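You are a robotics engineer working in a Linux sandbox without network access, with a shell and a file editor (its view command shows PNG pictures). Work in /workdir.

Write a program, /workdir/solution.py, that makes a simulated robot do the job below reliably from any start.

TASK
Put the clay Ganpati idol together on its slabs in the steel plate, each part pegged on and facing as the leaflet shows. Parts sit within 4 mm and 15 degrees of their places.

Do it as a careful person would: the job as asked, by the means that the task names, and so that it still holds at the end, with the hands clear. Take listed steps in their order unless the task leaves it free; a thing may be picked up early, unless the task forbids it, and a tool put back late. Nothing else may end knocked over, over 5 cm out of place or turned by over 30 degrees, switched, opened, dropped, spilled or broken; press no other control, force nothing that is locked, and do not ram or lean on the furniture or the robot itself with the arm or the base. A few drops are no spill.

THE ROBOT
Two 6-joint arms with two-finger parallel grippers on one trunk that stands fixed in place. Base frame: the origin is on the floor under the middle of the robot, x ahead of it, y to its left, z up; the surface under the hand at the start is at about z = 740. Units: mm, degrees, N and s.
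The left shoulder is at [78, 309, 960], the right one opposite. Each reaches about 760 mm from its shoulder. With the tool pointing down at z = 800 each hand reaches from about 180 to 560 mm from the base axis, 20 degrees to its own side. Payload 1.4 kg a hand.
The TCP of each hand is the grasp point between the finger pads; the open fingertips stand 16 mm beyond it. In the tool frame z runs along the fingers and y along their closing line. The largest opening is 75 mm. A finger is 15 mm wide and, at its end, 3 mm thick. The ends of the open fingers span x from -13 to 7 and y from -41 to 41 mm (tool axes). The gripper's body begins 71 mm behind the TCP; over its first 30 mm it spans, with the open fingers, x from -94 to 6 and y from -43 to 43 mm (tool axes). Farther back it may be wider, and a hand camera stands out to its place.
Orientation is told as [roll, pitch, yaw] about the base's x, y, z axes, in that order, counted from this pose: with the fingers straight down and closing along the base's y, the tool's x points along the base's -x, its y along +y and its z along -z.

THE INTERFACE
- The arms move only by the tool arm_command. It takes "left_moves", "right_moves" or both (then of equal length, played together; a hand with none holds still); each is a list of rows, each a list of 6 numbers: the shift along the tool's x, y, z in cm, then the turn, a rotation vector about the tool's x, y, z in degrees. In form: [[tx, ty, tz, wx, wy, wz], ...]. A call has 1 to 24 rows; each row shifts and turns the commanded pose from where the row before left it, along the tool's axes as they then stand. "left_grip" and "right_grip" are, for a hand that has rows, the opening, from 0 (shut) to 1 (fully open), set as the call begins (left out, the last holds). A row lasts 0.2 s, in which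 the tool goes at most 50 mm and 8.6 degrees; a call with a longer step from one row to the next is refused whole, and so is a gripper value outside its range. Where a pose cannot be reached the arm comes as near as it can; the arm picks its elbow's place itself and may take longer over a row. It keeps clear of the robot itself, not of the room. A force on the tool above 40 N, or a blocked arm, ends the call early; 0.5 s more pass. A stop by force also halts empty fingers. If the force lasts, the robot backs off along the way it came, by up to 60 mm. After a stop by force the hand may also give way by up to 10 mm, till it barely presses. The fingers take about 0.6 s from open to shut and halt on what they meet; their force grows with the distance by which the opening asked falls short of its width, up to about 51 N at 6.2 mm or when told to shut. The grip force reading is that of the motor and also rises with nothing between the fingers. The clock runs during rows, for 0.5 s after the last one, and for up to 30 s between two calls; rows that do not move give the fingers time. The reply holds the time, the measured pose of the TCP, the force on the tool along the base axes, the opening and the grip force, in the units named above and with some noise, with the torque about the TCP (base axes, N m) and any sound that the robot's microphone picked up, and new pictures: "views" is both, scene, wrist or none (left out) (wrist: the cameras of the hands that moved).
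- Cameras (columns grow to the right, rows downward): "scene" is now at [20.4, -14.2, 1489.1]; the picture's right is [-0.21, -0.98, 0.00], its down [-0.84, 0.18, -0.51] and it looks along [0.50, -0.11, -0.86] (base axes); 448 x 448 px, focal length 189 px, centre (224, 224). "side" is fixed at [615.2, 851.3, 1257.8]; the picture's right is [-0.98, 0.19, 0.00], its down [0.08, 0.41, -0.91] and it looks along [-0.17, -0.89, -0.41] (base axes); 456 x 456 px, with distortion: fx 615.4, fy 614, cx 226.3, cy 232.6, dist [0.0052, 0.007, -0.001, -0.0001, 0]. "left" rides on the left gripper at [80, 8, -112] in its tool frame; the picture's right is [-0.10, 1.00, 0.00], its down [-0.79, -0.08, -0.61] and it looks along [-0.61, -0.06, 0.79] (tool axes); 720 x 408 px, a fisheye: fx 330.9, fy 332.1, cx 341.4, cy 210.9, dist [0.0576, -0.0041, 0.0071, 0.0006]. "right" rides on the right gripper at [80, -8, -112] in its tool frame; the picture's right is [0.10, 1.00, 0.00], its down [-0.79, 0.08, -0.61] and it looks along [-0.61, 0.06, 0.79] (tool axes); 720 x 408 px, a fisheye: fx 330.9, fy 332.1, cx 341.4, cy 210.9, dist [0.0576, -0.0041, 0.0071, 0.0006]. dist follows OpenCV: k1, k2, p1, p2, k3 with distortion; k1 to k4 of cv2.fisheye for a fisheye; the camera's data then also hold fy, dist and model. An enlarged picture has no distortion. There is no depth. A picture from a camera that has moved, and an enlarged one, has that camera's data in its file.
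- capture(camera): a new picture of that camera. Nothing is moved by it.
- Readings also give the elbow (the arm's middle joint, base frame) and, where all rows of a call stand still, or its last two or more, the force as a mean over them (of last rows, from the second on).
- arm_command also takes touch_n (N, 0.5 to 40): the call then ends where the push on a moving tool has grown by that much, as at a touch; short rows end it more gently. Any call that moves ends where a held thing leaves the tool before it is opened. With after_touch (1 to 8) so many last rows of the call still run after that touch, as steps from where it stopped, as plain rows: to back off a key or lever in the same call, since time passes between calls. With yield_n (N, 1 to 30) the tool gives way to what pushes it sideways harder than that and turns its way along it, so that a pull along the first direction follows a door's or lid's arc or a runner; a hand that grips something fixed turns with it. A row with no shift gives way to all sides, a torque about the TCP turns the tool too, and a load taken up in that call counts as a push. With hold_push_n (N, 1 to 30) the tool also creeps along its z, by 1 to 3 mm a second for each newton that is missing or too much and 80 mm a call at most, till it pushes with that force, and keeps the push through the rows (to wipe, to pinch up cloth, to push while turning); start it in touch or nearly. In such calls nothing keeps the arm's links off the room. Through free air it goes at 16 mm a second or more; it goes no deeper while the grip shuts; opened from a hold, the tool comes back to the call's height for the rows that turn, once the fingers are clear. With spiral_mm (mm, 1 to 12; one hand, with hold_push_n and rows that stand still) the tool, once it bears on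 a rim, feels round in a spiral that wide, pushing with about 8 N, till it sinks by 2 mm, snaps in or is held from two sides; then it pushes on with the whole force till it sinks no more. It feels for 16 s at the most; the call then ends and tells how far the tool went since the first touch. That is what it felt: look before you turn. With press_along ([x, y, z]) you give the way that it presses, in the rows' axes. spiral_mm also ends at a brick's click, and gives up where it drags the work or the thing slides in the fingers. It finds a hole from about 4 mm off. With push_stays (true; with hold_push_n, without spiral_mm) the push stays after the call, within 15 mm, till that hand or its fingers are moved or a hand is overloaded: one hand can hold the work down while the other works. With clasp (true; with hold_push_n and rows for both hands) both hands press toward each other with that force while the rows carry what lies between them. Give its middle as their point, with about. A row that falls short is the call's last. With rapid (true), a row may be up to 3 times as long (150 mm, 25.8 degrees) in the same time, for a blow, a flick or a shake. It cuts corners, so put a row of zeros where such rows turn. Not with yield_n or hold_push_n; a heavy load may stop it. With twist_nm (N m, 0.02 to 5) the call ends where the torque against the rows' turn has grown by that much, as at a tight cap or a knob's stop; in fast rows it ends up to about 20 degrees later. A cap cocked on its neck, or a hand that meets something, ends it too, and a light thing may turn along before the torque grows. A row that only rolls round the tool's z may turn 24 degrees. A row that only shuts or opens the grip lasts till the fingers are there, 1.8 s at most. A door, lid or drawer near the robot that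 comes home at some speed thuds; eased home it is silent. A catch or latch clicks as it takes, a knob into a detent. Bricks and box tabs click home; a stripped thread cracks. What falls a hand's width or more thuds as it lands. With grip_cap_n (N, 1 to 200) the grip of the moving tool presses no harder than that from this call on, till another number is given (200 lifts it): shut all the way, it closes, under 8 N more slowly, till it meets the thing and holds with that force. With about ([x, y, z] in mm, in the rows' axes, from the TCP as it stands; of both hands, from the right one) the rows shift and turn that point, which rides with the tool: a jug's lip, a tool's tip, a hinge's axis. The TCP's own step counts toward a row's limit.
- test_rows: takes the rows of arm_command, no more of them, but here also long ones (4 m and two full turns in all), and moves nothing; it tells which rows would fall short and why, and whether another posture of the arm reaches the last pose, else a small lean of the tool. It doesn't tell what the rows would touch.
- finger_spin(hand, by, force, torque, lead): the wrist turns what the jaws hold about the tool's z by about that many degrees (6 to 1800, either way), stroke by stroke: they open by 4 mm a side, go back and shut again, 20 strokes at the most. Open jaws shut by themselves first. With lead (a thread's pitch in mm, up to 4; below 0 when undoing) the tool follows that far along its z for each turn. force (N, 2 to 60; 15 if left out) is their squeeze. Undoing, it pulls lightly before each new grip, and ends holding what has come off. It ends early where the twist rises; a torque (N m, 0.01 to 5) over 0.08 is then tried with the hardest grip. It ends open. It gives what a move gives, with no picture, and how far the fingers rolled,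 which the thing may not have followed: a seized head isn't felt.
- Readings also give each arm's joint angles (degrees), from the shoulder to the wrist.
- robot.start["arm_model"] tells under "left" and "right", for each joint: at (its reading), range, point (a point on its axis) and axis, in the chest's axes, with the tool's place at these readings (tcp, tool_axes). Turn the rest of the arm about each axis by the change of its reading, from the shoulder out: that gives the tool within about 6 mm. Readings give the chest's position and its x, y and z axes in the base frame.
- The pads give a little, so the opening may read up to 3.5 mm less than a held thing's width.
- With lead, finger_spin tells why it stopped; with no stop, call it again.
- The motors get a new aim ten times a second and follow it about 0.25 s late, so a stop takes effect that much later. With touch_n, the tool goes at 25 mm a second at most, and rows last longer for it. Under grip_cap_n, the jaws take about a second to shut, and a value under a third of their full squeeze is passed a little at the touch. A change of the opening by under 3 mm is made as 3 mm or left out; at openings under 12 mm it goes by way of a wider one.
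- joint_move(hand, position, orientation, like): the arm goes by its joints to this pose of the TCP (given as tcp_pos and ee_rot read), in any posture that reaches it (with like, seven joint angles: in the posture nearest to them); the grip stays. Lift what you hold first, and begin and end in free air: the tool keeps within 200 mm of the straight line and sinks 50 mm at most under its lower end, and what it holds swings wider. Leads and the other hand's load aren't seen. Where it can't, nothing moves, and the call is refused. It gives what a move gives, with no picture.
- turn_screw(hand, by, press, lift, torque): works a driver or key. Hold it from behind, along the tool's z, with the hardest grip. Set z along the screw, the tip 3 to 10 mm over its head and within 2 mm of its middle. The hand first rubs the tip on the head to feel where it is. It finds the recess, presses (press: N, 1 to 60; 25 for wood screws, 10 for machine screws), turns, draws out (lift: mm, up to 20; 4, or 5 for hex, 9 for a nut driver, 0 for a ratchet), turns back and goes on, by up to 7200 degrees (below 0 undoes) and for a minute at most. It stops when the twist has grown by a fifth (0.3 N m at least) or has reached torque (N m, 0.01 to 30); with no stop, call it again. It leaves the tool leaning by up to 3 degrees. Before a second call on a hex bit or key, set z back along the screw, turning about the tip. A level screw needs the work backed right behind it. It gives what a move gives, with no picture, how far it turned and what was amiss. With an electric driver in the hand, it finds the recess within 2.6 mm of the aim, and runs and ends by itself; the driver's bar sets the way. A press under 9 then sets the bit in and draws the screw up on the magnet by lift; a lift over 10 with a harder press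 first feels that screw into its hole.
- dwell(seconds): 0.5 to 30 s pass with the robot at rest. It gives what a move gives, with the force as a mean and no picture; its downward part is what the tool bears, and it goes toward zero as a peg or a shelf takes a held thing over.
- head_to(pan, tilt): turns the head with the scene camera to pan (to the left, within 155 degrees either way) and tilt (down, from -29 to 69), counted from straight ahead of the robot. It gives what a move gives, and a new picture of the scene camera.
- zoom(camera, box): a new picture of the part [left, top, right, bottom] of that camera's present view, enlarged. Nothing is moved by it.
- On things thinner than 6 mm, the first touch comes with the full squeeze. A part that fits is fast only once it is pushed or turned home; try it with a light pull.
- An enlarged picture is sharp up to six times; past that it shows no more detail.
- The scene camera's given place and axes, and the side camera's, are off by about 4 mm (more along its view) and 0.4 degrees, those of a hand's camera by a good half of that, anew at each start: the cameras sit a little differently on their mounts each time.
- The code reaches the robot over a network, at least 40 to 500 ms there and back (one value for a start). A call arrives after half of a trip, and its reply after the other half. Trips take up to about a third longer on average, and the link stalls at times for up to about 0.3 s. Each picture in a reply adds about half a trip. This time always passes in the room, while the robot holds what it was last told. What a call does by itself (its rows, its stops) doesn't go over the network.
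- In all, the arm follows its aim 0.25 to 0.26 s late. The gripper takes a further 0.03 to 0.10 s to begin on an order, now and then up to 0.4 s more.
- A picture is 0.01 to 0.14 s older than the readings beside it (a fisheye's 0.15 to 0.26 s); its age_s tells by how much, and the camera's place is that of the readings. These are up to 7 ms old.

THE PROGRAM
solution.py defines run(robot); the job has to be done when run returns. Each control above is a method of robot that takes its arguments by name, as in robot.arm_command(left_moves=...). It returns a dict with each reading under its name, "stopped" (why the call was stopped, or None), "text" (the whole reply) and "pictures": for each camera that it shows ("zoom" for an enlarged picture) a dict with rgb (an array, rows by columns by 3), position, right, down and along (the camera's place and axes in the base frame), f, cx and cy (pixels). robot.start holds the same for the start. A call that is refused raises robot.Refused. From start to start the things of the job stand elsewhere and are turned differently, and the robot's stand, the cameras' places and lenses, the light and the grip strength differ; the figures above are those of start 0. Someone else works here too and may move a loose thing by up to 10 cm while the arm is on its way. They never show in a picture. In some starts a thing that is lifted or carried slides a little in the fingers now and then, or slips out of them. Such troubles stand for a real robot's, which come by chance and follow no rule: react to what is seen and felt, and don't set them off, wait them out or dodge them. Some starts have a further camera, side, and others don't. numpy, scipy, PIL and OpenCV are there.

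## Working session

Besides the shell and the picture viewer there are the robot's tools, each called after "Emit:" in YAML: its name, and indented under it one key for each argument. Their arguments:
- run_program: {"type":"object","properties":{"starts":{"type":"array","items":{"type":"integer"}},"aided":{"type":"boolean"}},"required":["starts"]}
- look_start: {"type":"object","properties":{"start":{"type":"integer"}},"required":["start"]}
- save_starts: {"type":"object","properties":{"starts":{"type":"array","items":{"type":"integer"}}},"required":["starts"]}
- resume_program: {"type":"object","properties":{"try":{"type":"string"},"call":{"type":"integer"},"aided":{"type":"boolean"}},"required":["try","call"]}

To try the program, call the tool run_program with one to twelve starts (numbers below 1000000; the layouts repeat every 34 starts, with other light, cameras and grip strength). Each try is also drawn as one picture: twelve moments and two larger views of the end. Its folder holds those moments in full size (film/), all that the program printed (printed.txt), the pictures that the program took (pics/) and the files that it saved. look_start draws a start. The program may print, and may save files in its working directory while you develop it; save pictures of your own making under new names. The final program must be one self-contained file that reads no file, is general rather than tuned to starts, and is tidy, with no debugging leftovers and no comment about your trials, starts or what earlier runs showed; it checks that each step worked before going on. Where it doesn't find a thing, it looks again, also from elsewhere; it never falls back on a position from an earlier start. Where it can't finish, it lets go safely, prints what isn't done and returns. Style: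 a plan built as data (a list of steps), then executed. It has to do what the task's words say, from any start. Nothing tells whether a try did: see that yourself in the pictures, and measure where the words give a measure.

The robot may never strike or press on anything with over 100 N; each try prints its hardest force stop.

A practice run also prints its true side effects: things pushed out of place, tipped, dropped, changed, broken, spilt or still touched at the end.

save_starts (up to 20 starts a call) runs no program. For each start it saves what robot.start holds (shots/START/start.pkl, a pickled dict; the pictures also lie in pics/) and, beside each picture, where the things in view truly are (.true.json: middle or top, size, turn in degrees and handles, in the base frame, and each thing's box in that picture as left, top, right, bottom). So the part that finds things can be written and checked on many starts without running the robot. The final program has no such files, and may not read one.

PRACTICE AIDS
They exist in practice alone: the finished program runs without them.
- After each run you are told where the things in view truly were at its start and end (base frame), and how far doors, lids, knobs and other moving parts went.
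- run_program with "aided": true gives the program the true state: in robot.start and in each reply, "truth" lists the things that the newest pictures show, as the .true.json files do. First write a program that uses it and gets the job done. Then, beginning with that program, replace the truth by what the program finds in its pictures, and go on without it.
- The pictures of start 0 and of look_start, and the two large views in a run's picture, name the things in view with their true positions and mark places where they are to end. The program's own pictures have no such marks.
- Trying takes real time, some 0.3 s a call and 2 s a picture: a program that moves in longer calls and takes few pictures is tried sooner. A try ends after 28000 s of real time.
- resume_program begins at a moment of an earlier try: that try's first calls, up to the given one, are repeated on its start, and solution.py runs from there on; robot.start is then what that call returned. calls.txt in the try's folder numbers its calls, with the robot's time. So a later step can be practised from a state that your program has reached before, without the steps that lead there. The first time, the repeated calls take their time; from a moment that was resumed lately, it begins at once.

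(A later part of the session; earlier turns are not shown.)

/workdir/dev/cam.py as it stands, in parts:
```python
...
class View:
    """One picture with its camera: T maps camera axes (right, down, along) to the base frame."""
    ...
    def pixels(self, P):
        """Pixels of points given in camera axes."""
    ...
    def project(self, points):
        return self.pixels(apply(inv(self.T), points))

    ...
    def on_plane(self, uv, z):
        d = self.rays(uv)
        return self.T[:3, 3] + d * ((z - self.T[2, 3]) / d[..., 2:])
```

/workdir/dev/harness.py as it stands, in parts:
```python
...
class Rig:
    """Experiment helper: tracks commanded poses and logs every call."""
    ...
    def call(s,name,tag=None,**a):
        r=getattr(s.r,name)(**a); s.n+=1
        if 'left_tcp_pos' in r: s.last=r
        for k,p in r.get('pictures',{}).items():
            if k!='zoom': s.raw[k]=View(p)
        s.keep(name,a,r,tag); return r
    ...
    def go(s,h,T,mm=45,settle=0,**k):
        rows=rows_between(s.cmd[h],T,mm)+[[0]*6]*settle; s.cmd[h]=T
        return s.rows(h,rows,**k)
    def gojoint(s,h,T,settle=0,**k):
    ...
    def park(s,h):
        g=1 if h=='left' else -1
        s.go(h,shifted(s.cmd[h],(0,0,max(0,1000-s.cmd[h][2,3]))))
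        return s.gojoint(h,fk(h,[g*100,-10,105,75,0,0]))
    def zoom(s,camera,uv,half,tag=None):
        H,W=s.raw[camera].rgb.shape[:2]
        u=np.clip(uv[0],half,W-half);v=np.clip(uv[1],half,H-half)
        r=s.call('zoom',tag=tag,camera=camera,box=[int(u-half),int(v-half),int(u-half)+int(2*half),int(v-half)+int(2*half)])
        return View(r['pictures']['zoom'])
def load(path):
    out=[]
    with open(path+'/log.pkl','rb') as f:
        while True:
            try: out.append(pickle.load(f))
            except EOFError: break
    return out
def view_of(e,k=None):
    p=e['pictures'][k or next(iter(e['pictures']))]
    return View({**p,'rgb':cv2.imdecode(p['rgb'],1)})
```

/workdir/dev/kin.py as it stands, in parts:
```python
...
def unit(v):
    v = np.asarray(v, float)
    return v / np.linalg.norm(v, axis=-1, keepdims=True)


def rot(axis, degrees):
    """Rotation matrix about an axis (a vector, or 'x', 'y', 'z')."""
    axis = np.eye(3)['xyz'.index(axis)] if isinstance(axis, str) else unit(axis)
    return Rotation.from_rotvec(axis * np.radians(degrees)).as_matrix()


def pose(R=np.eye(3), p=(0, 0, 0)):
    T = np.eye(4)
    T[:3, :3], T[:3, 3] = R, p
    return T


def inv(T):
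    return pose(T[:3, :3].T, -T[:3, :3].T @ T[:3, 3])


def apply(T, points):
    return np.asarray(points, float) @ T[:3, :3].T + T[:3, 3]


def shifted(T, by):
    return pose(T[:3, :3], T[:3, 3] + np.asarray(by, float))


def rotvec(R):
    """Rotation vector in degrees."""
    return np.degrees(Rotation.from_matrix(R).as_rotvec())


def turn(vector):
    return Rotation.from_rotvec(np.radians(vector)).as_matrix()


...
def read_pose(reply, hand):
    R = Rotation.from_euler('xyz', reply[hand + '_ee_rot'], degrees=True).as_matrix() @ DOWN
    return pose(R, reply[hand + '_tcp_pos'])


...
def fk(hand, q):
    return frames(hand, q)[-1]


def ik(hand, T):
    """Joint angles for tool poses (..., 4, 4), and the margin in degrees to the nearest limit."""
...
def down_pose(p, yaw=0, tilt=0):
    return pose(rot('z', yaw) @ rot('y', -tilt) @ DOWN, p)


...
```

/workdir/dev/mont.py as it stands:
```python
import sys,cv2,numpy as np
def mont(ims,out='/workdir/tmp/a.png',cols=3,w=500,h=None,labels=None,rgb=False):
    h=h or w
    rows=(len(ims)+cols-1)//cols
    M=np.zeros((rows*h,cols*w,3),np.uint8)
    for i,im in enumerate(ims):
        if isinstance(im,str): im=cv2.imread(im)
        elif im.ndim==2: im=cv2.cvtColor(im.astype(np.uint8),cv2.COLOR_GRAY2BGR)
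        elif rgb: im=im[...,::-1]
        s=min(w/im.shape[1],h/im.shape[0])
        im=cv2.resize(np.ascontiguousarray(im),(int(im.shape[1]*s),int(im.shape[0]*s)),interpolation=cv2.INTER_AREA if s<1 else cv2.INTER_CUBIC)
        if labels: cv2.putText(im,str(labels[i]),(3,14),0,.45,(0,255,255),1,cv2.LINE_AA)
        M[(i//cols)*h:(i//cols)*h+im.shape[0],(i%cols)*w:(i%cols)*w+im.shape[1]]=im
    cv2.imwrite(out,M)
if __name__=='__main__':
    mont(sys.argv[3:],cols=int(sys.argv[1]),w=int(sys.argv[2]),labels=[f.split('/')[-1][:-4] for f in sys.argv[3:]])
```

View /workdir/tmp/a.png

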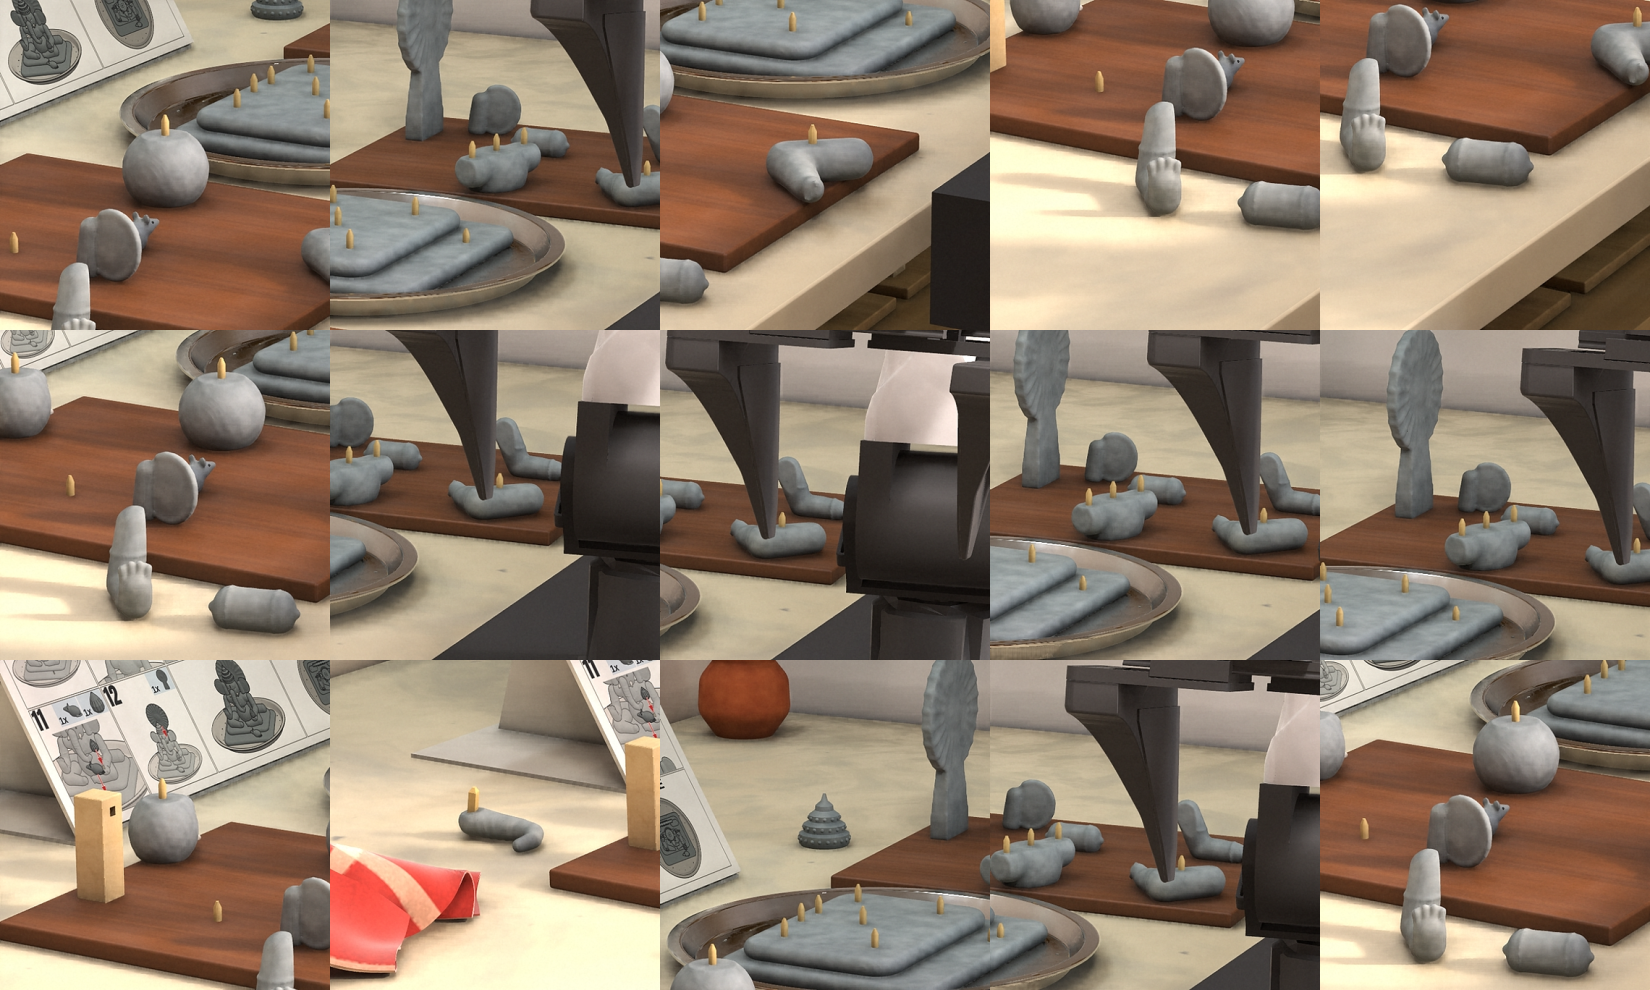

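View /workdir/tmp/b.png

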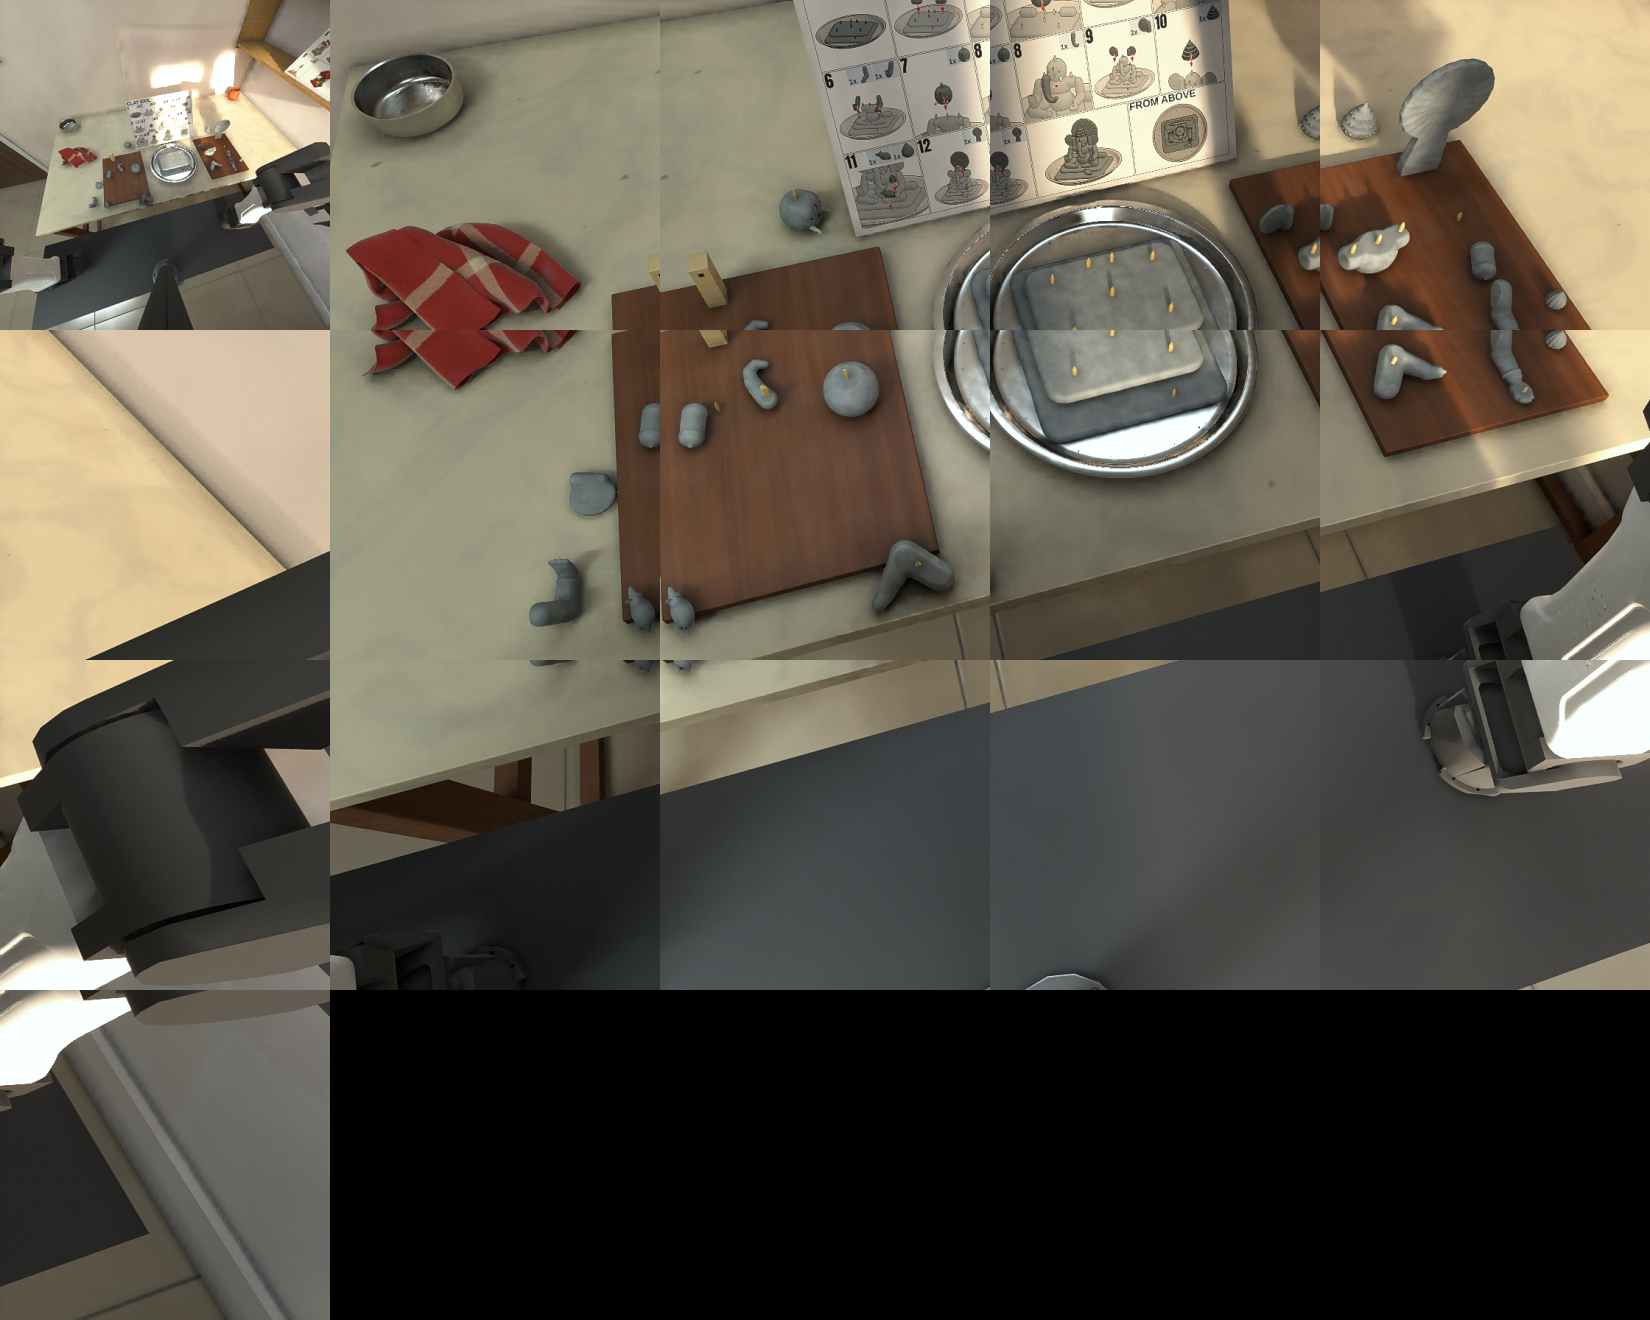

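```bash
cd /workdir; cat >> dev/harness.py <<'EOF'
def hand_cloud():
    P=[[x,y,z] for x in(-15,8) for y in(-42,0,42) for z in (16,-20)]+[[x,y,z] for x in(-96,-45,8) for y in(-48,0,48) for z in (-55,-100)]
    P+=[[80+a,b,-112+c] for a in(-18,18) for b in(-26,26) for c in(-18,18)]+[[x,y,z] for x in(-125,-10) for y in(-35,35) for z in (-160,-230)]
    return np.array(P,float)
def clear(h,T,base,zmin=835):
    P=apply(T,hand_cloud())
    if P[:,2].min()<zmin: return False
    rel=P-np.array([base[0],base[1],740])
    if ((rel[:,0]>130+0.4*np.clip(rel[:,2]-20,0,300))&(abs(rel[:,1])<260)&(rel[:,2]<340)).any(): return False
    if ((rel[:,0]>20)&(rel[:,1]<-200)&(rel[:,2]<200)).any(): return False
    return True
def path_clear(h,A,B,base,zmin=835):
    q0=ik(h,A)[0];q1=ik(h,B)[0]
    return all(clear(h,fk(h,q0+(q1-q0)*t),base,zmin) for t in np.linspace(0,1,14)[1:])
def mount(r,h):
    return inv(read_pose(r,h))@View(r['pictures'][h]).T
def aim(cam,target,roll,up=17):
    z=unit(np.asarray(target,float)-cam); x=unit(np.cross([0,0,1.],z)) if abs(z[2])<.999 else np.array([0,1.,0])
    R=np.stack([x,np.cross(z,x),z],1)@rot('z',roll)@rot('x',-up)
    return pose(R,cam)
EOF
cat > solution.py <<'EOF'
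import sys; sys.path.insert(0,'/workdir/dev')
from harness import *
def run(robot):
    g=Rig(robot); rng=np.random.default_rng(1)
    g.park('left');g.park('right')
    g.call('head_to',pan=-15,tilt=58,tag='head')
    base=np.array(robot.start['truth'][0]['centre'])
    g.zoom('scene',g.raw['scene'].project(base),37.5,tag='base')
    for h in ('right','left'):
        M=mount(robot.start,h); n=0
        for _ in range(40000):
            el=rng.uniform(20,88);az=rng.uniform(0,360);d=rng.uniform(190,420 if h=='left' else 330)
            c=base+d*np.array([np.cos(np.radians(el))*np.cos(np.radians(az)),np.cos(np.radians(el))*np.sin(np.radians(az)),np.sin(np.radians(el))])
            T=aim(c,base+rng.normal(0,15,3),rng.uniform(-180,180),rng.uniform(15,22))@inv(M)
            if ik(h,T)[1]<4 or not clear(h,T,base) or not path_clear(h,g.cmd[h],T,base): continue
            if apply(T,hand_cloud())[:,0].min()<170: continue
            g.gojoint(h,T,settle=2,views='wrist',tag=('raw',h))
            v=g.raw[h]; g.zoom(h,v.project(base),min(200,331*125/d+22),tag=('zoom',h)); n+=1
            if n>=32: break
        print(h,n)
        if h=='left':
            for k,(yaw,tilt,grip) in enumerate([(-10,0,1),(80,0,1),(80,0,0),(-10,0,0),(-10,0,.4),(-100,0,.4)]):
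                T=down_pose((420,200,930),yaw,tilt)
                g.gojoint(h,shifted(T,(0,0,30)));g.go(h,T,settle=4,left_grip=grip,views='wrist',tag='grip')
                g.call('capture',camera='side')
                g.zoom('side',g.raw['side'].project(apply(T,(-15,0,-60))),130,tag='gside')
        g.park(h)
EOF
```

```text
(no output)
```

Emit:
run_program:
  starts: [2,9,13]
  aided: true

```text
start 2: the program ran to its end; ended at 395 s after 187 calls; force stops 0; side effects: none; picture: runs/006_start2/film.png
truly, at the start (base frame, mm): idol base middle [515.0, -148.0, 760.0], turned -92.0 degrees; belly ball middle [528.0, 90.0, 780.0], turned -90.0 degrees; chest piece middle [522.0, -430.0, 773.0], turned -82.0 degrees; right leg middle [388.0, 127.0, 769.0], turned 174.0 degrees; blessing arm middle [410.0, 274.0, 776.0], turned -93.0 degrees; bolster middle [392.0, 354.0, 751.0], turned 70.0 degrees; ear middle [545.0, 320.0, 745.0], turned 100.0 degrees; left leg middle [431.0, -367.0, 769.0], turned 94.0 degrees; open-handed arm middle [402.0, -481.0, 776.0], turned -90.0 degrees; bolster middle [490.0, -530.0, 763.0], turned -86.0 degrees; ear middle [565.0, -506.0, 773.0], turned 141.0 degrees; elephant head middle [688.0, 221.0, 769.0], turned -163.0 degrees; trunk middle [563.0, 211.0, 768.0], turned -152.0 degrees; crown middle [623.0, -360.0, 774.0], turned -90.0 degrees; little modak middle [371.0, -519.0, 763.0], turned -156.0 degrees; little mouse middle [472.0, 271.0, 761.0], turned -81.0 degrees
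truly, at the end (base frame, mm): idol base middle [515.0, -148.0, 760.0], turned -92.0 degrees; belly ball middle [528.0, 90.0, 780.0], turned -90.0 degrees; chest piece middle [522.0, -430.0, 773.0], turned -82.0 degrees; right leg middle [388.0, 127.0, 769.0], turned 174.0 degrees; blessing arm middle [410.0, 274.0, 776.0], turned -93.0 degrees; bolster middle [392.0, 354.0, 751.0], turned 70.0 degrees; ear middle [545.0, 320.0, 745.0], turned 100.0 degrees; left leg middle [431.0, -367.0, 769.0], turned 94.0 degrees; open-handed arm middle [402.0, -481.0, 776.0], turned -90.0 degrees; bolster middle [490.0, -530.0, 763.0], turned -86.0 degrees; ear middle [565.0, -506.0, 773.0], turned 141.0 degrees; elephant head middle [688.0, 221.0, 769.0], turned -163.0 degrees; trunk middle [563.0, 211.0, 768.0], turned -152.0 degrees; crown middle [623.0, -360.0, 774.0], turned -90.0 degrees; little modak middle [371.0, -519.0, 763.0], turned -156.0 degrees; little mouse middle [472.0, 271.0, 761.0], turned -81.0 degrees
right 32
left 32

start 9: the program ran to its end; ended at 421 s after 185 calls; force stops 0; side effects: none; picture: runs/006_start9/film.png
truly, at the start (base frame, mm): idol base middle [433.0, -140.0, 760.0], turned -90.0 degrees; belly ball middle [428.0, 90.0, 780.0], turned -90.0 degrees; chest piece middle [412.0, -381.0, 773.0], turned 6.0 degrees; right leg middle [290.0, 125.0, 769.0], turned -77.0 degrees; blessing arm middle [284.0, 232.0, 776.0], turned -67.0 degrees; bolster middle [400.0, 332.0, 751.0], turned 57.0 degrees; ear middle [268.0, 366.0, 745.0], turned 46.0 degrees; left leg middle [311.0, -376.0, 769.0], turned -95.0 degrees; open-handed arm middle [307.0, -471.0, 776.0], turned -89.0 degrees; bolster middle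 [406.0, -486.0, 763.0], turned -5.0 degrees; ear middle [483.0, -519.0, 773.0], turned -109.0 degrees; elephant head middle [539.0, 141.0, 778.0], turned 104.0 degrees; trunk middle [631.0, 272.0, 756.0], turned 132.0 degrees; crown middle [527.0, -346.0, 774.0], turned -89.0 degrees; little modak middle [331.0, -556.0, 763.0], turned 106.0 degrees; little mouse middle [411.0, 270.0, 761.0], turned 57.0 degrees
truly, at the end (base frame, mm): idol base middle [433.0, -140.0, 760.0], turned -90.0 degrees; belly ball middle [428.0, 90.0, 780.0], turned -90.0 degrees; chest piece middle [412.0, -381.0, 773.0], turned 6.0 degrees; right leg middle [290.0, 125.0, 769.0], turned -77.0 degrees; blessing arm middle [284.0, 232.0, 776.0], turned -67.0 degrees; bolster middle [400.0, 332.0, 751.0], turned 57.0 degrees; ear middle [268.0, 366.0, 745.0], turned 46.0 degrees; left leg middle [311.0, -376.0, 769.0], turned -95.0 degrees; open-handed arm middle [307.0, -471.0, 776.0], turned -89.0 degrees; bolster middle [406.0, -486.0, 763.0], turned -5.0 degrees; ear middle [483.0, -519.0, 773.0], turned -109.0 degrees; elephant head middle [539.0, 141.0, 778.0], turned 104.0 degrees; trunk middle [631.0, 272.0, 756.0], turned 132.0 degrees; crown middle [527.0, -346.0, 774.0], turned -89.0 degrees; little modak middle [331.0, -556.0, 763.0], turned 106.0 degrees; little mouse middle [411.0, 270.0, 761.0], turned 57.0 degrees
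right 32
left 32

start 13: the program ran to its end; ended at 369 s after 185 calls; force stops 0; side effects: none; picture: runs/006_start13/film.png
truly, at the start (base frame, mm): idol base middle [422.0, -149.0, 760.0], turned -91.0 degrees; belly ball middle [428.0, 90.0, 780.0], turned -90.0 degrees; chest piece middle [428.0, -385.0, 773.0], turned -78.0 degrees; right leg middle [268.0, 84.0, 769.0], turned 159.0 degrees; blessing arm middle [406.0, 272.0, 776.0], turned 175.0 degrees; bolster middle [369.0, 349.0, 751.0], turned 153.0 degrees; ear middle [280.0, 248.0, 773.0], turned -142.0 degrees; left leg middle [300.0, -369.0, 769.0], turned 6.0 degrees; open-handed arm middle [302.0, -481.0, 776.0], turned -90.0 degrees; bolster middle [396.0, -491.0, 763.0], turned -119.0 degrees; ear middle [453.0, -520.0, 773.0], turned -90.0 degrees; elephant head middle [505.0, 60.0, 778.0], turned -3.0 degrees; trunk middle [517.0, 169.0, 771.0], turned -41.0 degrees; crown middle [523.0, -360.0, 774.0], turned -90.0 degrees; little modak middle [383.0, -548.0, 763.0], turned -11.0 degrees; little mouse middle [283.0, 361.0, 749.0], turned -58.0 degrees
truly, at the end (base frame, mm): idol base middle [422.0, -149.0, 760.0], turned -91.0 degrees; belly ball middle [428.0, 90.0, 780.0], turned -90.0 degrees; chest piece middle [428.0, -385.0, 773.0], turned -78.0 degrees; right leg middle [268.0, 84.0, 769.0], turned 159.0 degrees; blessing arm middle [406.0, 272.0, 776.0], turned 175.0 degrees; bolster middle [369.0, 349.0, 751.0], turned 153.0 degrees; ear middle [280.0, 248.0, 773.0], turned -142.0 degrees; left leg middle [300.0, -369.0, 769.0], turned 6.0 degrees; open-handed arm middle [302.0, -481.0, 776.0], turned -90.0 degrees; bolster middle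 [396.0, -491.0, 763.0], turned -119.0 degrees; ear middle [453.0, -520.0, 773.0], turned -90.0 degrees; elephant head middle [505.0, 60.0, 778.0], turned -3.0 degrees; trunk middle [517.0, 169.0, 771.0], turned -41.0 degrees; crown middle [523.0, -360.0, 774.0], turned -90.0 degrees; little modak middle [383.0, -548.0, 763.0], turned -11.0 degrees; little mouse middle [283.0, 361.0, 749.0], turned -58.0 degrees
right 32
left 32
```

```bash
cd /workdir; cat > tmp/v.py <<'EOF'
import sys; sys.path.insert(0,'/workdir/dev')
from harness import *
from mont import mont
L=load('runs/006_start13')
ims=[]
for e in L:
    if e['_tag']=='gside':
        v=view_of(e); im=v.rgb.copy(); T=read_pose(e['_state'],'left')
        for a,c in zip(np.eye(3),((255,0,0),(0,255,0),(0,0,255))):
            p=v.project(apply(T,[[0,0,0],a*20])).astype(int); cv2.line(im,tuple(p[0]),tuple(p[1]),c,1)
        ims.append(im)
mont(ims,cols=3,w=520,rgb=True)
ims=[view_of(e).rgb for e in L if e['_tag']==('zoom','right')][:6]+[view_of(e).rgb for e in L if e['_tag']==('zoom','left')][:6]
mont(ims,cols=6,w=250,rgb=True,out='tmp/b.png')
EOF
python3 tmp/v.py
```

```text
(no output)
```

View /workdir/tmp/a.png

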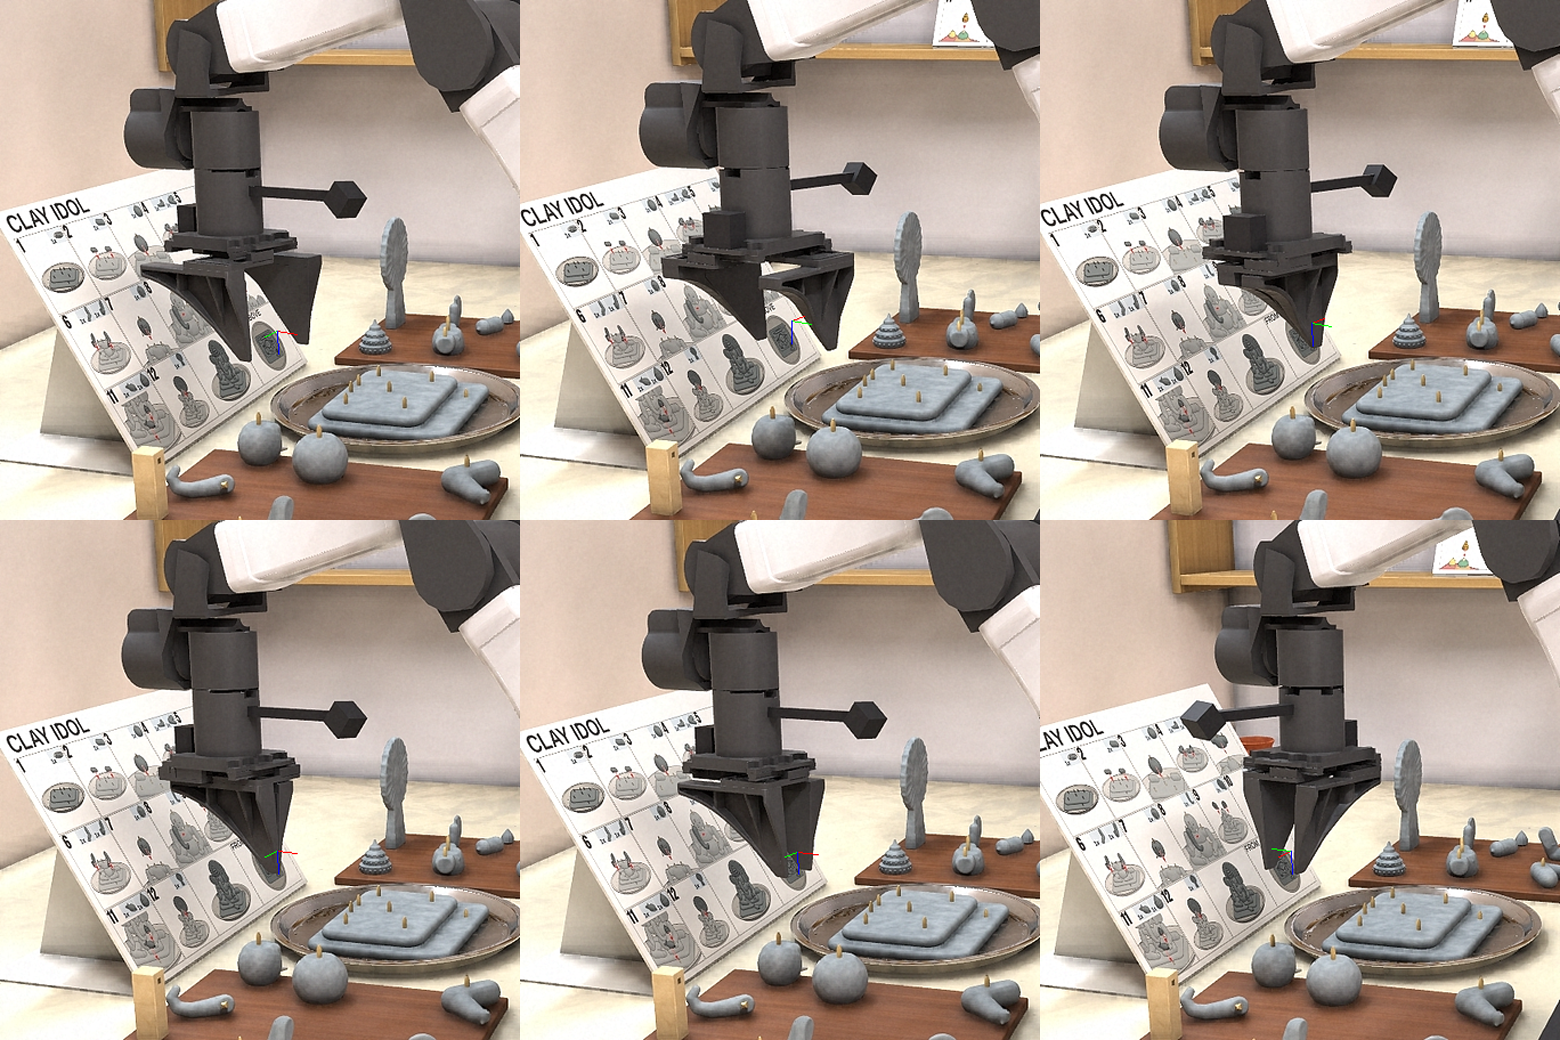

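View /workdir/tmp/b.png

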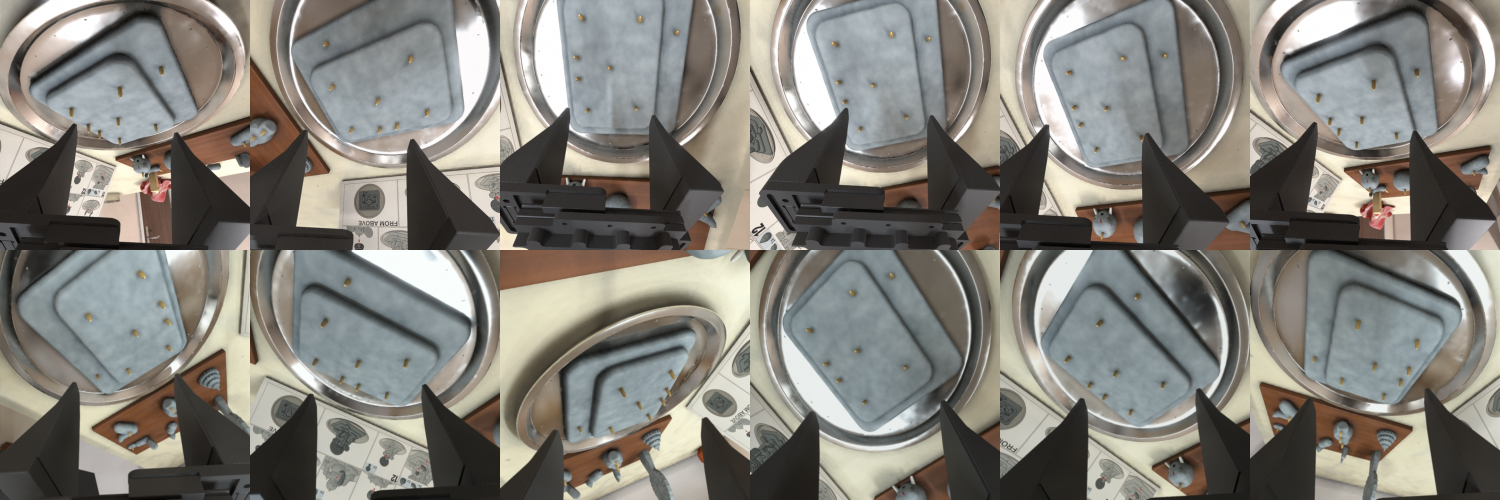

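```bash
cd /workdir; cat > dev/calib0.py <<'EOF'
import sys; sys.path.insert(0,'/workdir/dev')
from harness import *
from scipy.optimize import least_squares
from scipy import ndimage as ni
import itertools
def peg_blobs(v,area):
    a=cv2.GaussianBlur(v.rgb.astype(np.float32),(0,0),.8)+6
    y=np.log(a[...,0]/a[...,2]); 
    m=(y>.25)
    lab,n=ni.label(m); out=[]
    for i,sl in enumerate(ni.find_objects(lab)):
        k=lab[sl]==i+1
        if not area*.25<k.sum()<area*2.5: continue
        s=tuple(slice(max(0,t.start-4),t.stop+4) for t in sl); k=lab[s]==i+1
        ring=ni.binary_dilation(k,iterations=4)&~ni.binary_dilation(k,iterations=2)
        bg=np.median(y[s][ring]); top=np.percentile(y[s][k],70)
        if bg>.06 or top<.45 or np.percentile(y[s][ring],85)>.15: continue
        w=np.clip((y[s]-bg)/(top-bg)*2-.4,0,1)*ni.binary_dilation(k,iterations=2)
        c=ni.center_of_mass(w); out.append([c[1]+s[1].start+.5,c[0]+s[0].start+.5])
    return np.array(out).reshape(-1,2)
if __name__=='__main__':
  for run in ('006_start2','006_start9','006_start13'):
    L=load('runs/'+run); b=L[0]['truth'][0]; B=pose(rot('z',b['yaw']),[*b['centre'][:2],740])
    v=view_of([e for e in L if e['_tag']=='base'][0])
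    p=peg_blobs(v,70); P=apply(inv(B),v.on_plane(p,775)); print(P-P.mean(0)*[0,0,0])
EOF
python3 dev/calib0.py
```

```text
[]
[[-67.1 208.   35. ]
 [ 56.   39.7  35. ]
 [ 13.6  49.2  35. ]
 [-12.1  49.2  35. ]
 [-54.4  39.2  35. ]
 [  0.9   7.1  35. ]
 [ 52.2 -28.2  35. ]
 [-50.2 -28.6  35. ]]
[[ 56.8  42.2  35. ]
 [ 13.6  52.   35. ]
 [-12.5  52.1  35. ]
 [-55.6  42.1  35. ]
 [  0.6   9.   35. ]
 [ 52.9 -27.2  35. ]
 [-51.4 -27.1  35. ]]/workdir/dev/calib0.py:25: RuntimeWarning: Mean of empty slice.
  p=peg_blobs(v,70); P=apply(inv(B),v.on_plane(p,775)); print(P-P.mean(0)*[0,0,0])
numpy/_core/_methods.py:136: RuntimeWarning: invalid value encountered in divide
  ret = um.true_divide(
```

```bash
cd /workdir; cat > dev/calib0.py <<'EOF'
import sys; sys.path.insert(0,'/workdir/dev')
from harness import *
from scipy.optimize import least_squares
from scipy import ndimage as ni
import itertools
def peg_blobs(v,area):
    a=cv2.GaussianBlur(v.rgb.astype(np.float32),(0,0),.8)+10
    y=np.log(a[...,0]/a[...,2]); 
    k=int(np.sqrt(area)*3.5)|1
    y=y-(cv2.medianBlur(np.clip(y*100+100,0,255).astype(np.uint8),k).astype(np.float32)-99.5)/100
    m=(y>.25)
    lab,n=ni.label(m); out=[]
    for i,sl in enumerate(ni.find_objects(lab)):
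        k=lab[sl]==i+1
        if not area*.2<k.sum()<area*2.5: continue
        s=tuple(slice(max(0,t.start-5),t.stop+5) for t in sl); k=lab[s]==i+1
        ring=ni.binary_dilation(k,iterations=5)&~ni.binary_dilation(k,iterations=3)
        if not ring.any(): continue
        bg=np.median(y[s][ring]); top=np.percentile(y[s][k],70)
        if top<.35 or np.percentile(abs(y[s][ring]),85)>.12: continue
        w=np.clip((y[s]-bg)/(top-bg)*2.5-.5,0,1)*ni.binary_dilation(k,iterations=2)
        c=ni.center_of_mass(w); out.append([c[1]+s[1].start+.5,c[0]+s[0].start+.5])
    return np.array(out).reshape(-1,2)
PEG=np.array([[56,42,34.5],[-56,42,34.5],[13,52,34.5],[-13,52,34.5],[0,9,34.5],[52,-27,34.5],[-52,-27,34.5],[39,-70,22]])
def vec2T(x): return pose(turn(x[:3]),x[3:6])
def match(v,B,uv):
    P=apply(B,PEG); q=v.project(P); best=(0,None)
    s=v.f[0]/np.linalg.norm(B[:3,3]-v.T[:3,3])
    for i in (4,5,6,0,1):
      for p in uv:
        if np.linalg.norm(p-q[i])>50*s: continue
        idx=None; qq=q+p-q[i]
        for it,tol in enumerate((9,6,4)):
            d=np.linalg.norm(qq[:,None]-uv[None],axis=2); j=d.argmin(1); ok=d.min(1)<tol*s
            if ok.sum()<4: break
            A=np.linalg.lstsq(np.c_[q[ok],np.ones(ok.sum())],uv[j[ok]],rcond=None)[0]; qq=np.c_[q,np.ones(8)]@A
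        else:
            sc=ok.sum()-d.min(1)[ok].mean()/s/4
            if sc>best[0] and len(set(j[ok]))==ok.sum(): best=(sc,(np.where(ok)[0],uv[j[ok]]))
    return best[1]
if __name__=='__main__':
  obs=[]
  for run in ('006_start2','006_start9','006_start13'):
    L=load('runs/'+run); b=L[0]['truth'][0]; B=pose(rot('z',b['yaw']),[*b['centre'][:2],740])
    for n,e in enumerate(L):
        if e['_tag'] in (('zoom','left'),('zoom','right'),'base'):
            v=view_of(e); s=v.f[0]/np.linalg.norm(B[:3,3]-v.T[:3,3])
            m=match(v,B,peg_blobs(v,45*s*s)); v.rgb=None
            if m is None or len(m[0])<6: continue
            obs.append(dict(run=run,h=e['_tag'][1] if e['_tag']!='base' else 'scene',v=v,B=B,i=m[0],uv=m[1],state=e['_state'],n=n,cmd=e['_cmd']))
  print(len(obs),np.bincount(np.concatenate([o['i'] for o in obs])))
  pickle.dump(obs,open('tmp/obs.pkl','wb'))
  P=PEG.copy()
  for it in range(12):
    res=[]
    for o in obs:
        C0=inv(o['v'].T)@o['B']
        f=lambda x:np.r_[(o['v'].pixels(apply(C0@vec2T(x),P[o['i']]))-o['uv']).ravel(),x[:3]/20]
        r=least_squares(f,o.get('x',np.zeros(6)),loss='soft_l1'); o['x']=r.x; o['C']=C0@vec2T(r.x); res.append(np.sqrt(np.mean(r.fun**2)))
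    for k in range(8):
        oo=[(o,o['uv'][list(o['i']).index(k)]) for o in obs if k in o['i']]
        P[k]=least_squares(lambda p:np.concatenate([o['v'].pixels(apply(o['C'],p))-uv for o,uv in oo]),P[k],loss='soft_l1').x
  np.set_printoptions(precision=2); print(P,np.median(res),np.percentile(res,90))
  pickle.dump((obs,P),open('tmp/obs.pkl','wb'))
EOF
python3 dev/calib0.py
```

```text
194 [194 190 172 179 194 194 190 187]
[[ 55.51  42.05  34.7 ]
 [-55.71  41.96  34.45]
 [ 12.79  51.88  34.82]
 [-13.03  51.88  34.7 ]
 [ -0.07   9.19  34.55]
 [ 51.6  -26.52  34.5 ]
 [-51.65 -26.57  34.04]
 [ 39.76 -72.19  20.86]] 0.0898143723465272 0.22493362952707088
```

```bash
cd /workdir; cat > dev/calib1.py <<'EOF'
import sys; sys.path.insert(0,'/workdir/dev')
from calib0 import *
obs,P=pickle.load(open('tmp/obs.pkl','rb'))
np.set_printoptions(precision=2)
for run in ('006_start2','006_start9','006_start13'):
  for h in ('right','left'):
    O=[o for o in obs if o['run']==run and o['h']==h]
    st=load('runs/'+run)[0]; M=inv(read_pose(st,h))@view_of(st,h).T
    rows=[]
    for o in O:
        Tc=o['B']@inv(o['C']); T=Tc@inv(M); Tr=o['v'].T@inv(M); q=ik(h,Tr)[0]; dq=ik(h,T)[0]-q
        D=inv(Tr)@T; rows.append(np.r_[q,dq,T[:3,3]-Tr[:3,3],rotvec(D[:3,:3])])
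    rows=np.array(rows)
    print(run,h,'dq',rows[:,6:12].mean(0),rows[:,6:12].std(0),'dp',rows[:,12:15].mean(0),rows[:,12:15].std(0))
    if run=='006_start13' and h=='right':
        np.set_printoptions(precision=1);print(rows[np.argsort(rows[:,3])][::2]);np.set_printoptions(precision=2)
print(M,rotvec(M[:3,:3]))
EOF
python3 dev/calib1.py
```

```text
006_start2 right dq [-0.05  0.68 -1.17  2.36 -0.75  0.87] [0.36 0.34 0.82 0.63 0.2  0.37] dp [-2.92 -3.61 -0.12] [2.26 3.16 2.31]
006_start2 left dq [ 0.72  0.92 -1.08  2.91 -0.34  1.06] [0.25 0.61 1.46 1.11 0.21 0.2 ] dp [-0.63  8.48 -6.14] [2.31 2.88 2.56]
006_start9 right dq [ 0.83 -0.8   0.07  1.16 -2.26  2.47] [0.48 0.45 0.58 0.42 0.46 0.32] dp [-3.16 -1.61  4.57] [2.   1.99 2.02]
006_start9 left dq [ 0.19  0.28  0.84 -0.24 -0.54  0.78] [0.41 0.59 1.12 0.65 0.24 0.41] dp [-1.54  2.15 -6.13] [2.4  2.85 2.49]
006_start13 right dq [ 0.25  0.74 -0.9   1.78 -1.66  2.72] [0.39 0.3  0.6  0.37 0.37 0.38] dp [-1.45 -3.43 -0.04] [2.4  3.09 1.77]
[[  33.    -5.   134.9   21.8  -17.6   56.7    0.3    1.    -0.6    1.2   -1.8    2.1    0.5   -2.9   -2.7    2.    -0.6    1.3]
 [   1.1    9.3  124.9   29.6   30.4  -49.5    0.7    0.2   -0.6    1.8   -1.7    3.2   -6.     0.2   -0.6   -0.1    2.1    3.4]
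 [   8.8   12.5  116.8   35.3   19.8  -53.7    0.9    0.5   -0.8    2.    -1.9    3.2   -6.6    0.2   -1.    -0.5    2.5    2.9]
 [  46.4   13.2  113.8   42.2  -27.9   33.9    0.2    1.1   -0.6    1.3   -1.9    2.2    0.7   -3.8   -1.7    2.4    0.1    1.2]
 [  11.8   27.5   99.4   46.7    4.4   91.9    0.1    0.7   -1.4    2.3   -1.8    2.7    0.5   -4.8   -0.7    1.5   -1.9    2.7]
 [  34.2   22.2   97.7   52.6  -10.1  -47.2    0.4    0.8   -0.8    2.1   -1.9    2.9   -4.9   -4.4    0.3   -0.2    2.7    2.1]
 [  31.    33.6   85.9   54.3  -19.9   56.4   -0.     0.6   -0.9    1.8   -1.5    2.3    0.2   -4.2    0.3    1.9   -0.5    1.8]
 [  41.1   28.5   90.8   55.4  -26.4   21.9   -0.1    0.3   -0.3    1.5   -1.4    2.4   -1.3   -4.7    0.8    1.8    0.7    1.8]
 [  31.9   33.    82.3   62.1  -12.6  -35.3    0.6    0.8   -0.9    2.1   -1.7    3.    -5.4   -2.     0.8    0.4    2.5    1.9]
 [  38.1   35.2   86.    65.2  -13.2 -104.6    0.     0.3   -0.1    1.6   -2.     2.9   -2.8   -8.9    2.4   -2.1    1.5    2.4]
 [  55.9   28.8   95.9   67.7  -33.4  -70.9   -0.2    0.3    0.4    1.    -1.8    2.6   -0.2   -7.9    2.4   -0.8    2.2    1.9]
 [  39.4   47.7   67.2   70.3  -14.5  -44.5    0.1    1.    -1.2    2.2   -1.8    2.9   -2.8   -5.6    1.5    0.1    2.6    2.2]
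 [   7.5   46.1   68.1   71.7    8.9   54.3   -0.6    1.7   -2.7    2.7    0.2    1.5    1.2   -2.5    0.2    1.1    1.2    2.3]
 [  10.3   24.7   83.5   73.1   12.5   94.     0.4    0.9   -1.4    1.9   -1.8    2.7    0.3   -2.6   -2.     1.3   -1.9    2.7]
 [  28.1   42.5   61.8   75.3   -1.2  -41.3    0.6    1.    -1.5    2.4   -1.7    2.9   -5.3   -1.7    1.3    0.1    2.5    2.3]
 [  28.3   38.5   67.7   79.6  -13.1   56.1   -0.1    1.    -1.6    1.8   -1.4    2.4    2.    -3.4    0.4    1.8   -0.5    2.3]]
006_start13 left dq [-1.15  1.72 -1.76  1.63  3.17  4.47] [0.38 0.54 1.1  0.77 0.23 0.42] dp [ 0.57  0.56 -8.64] [3.14 4.12 3.32]
[[  -0.1    -0.79   -0.61   79.52]
 [   1.     -0.08   -0.06    8.88]
 [  -0.     -0.61    0.79 -111.69]
 [   0.      0.      0.      1.  ]] [-28.47 -31.32  91.75]
```

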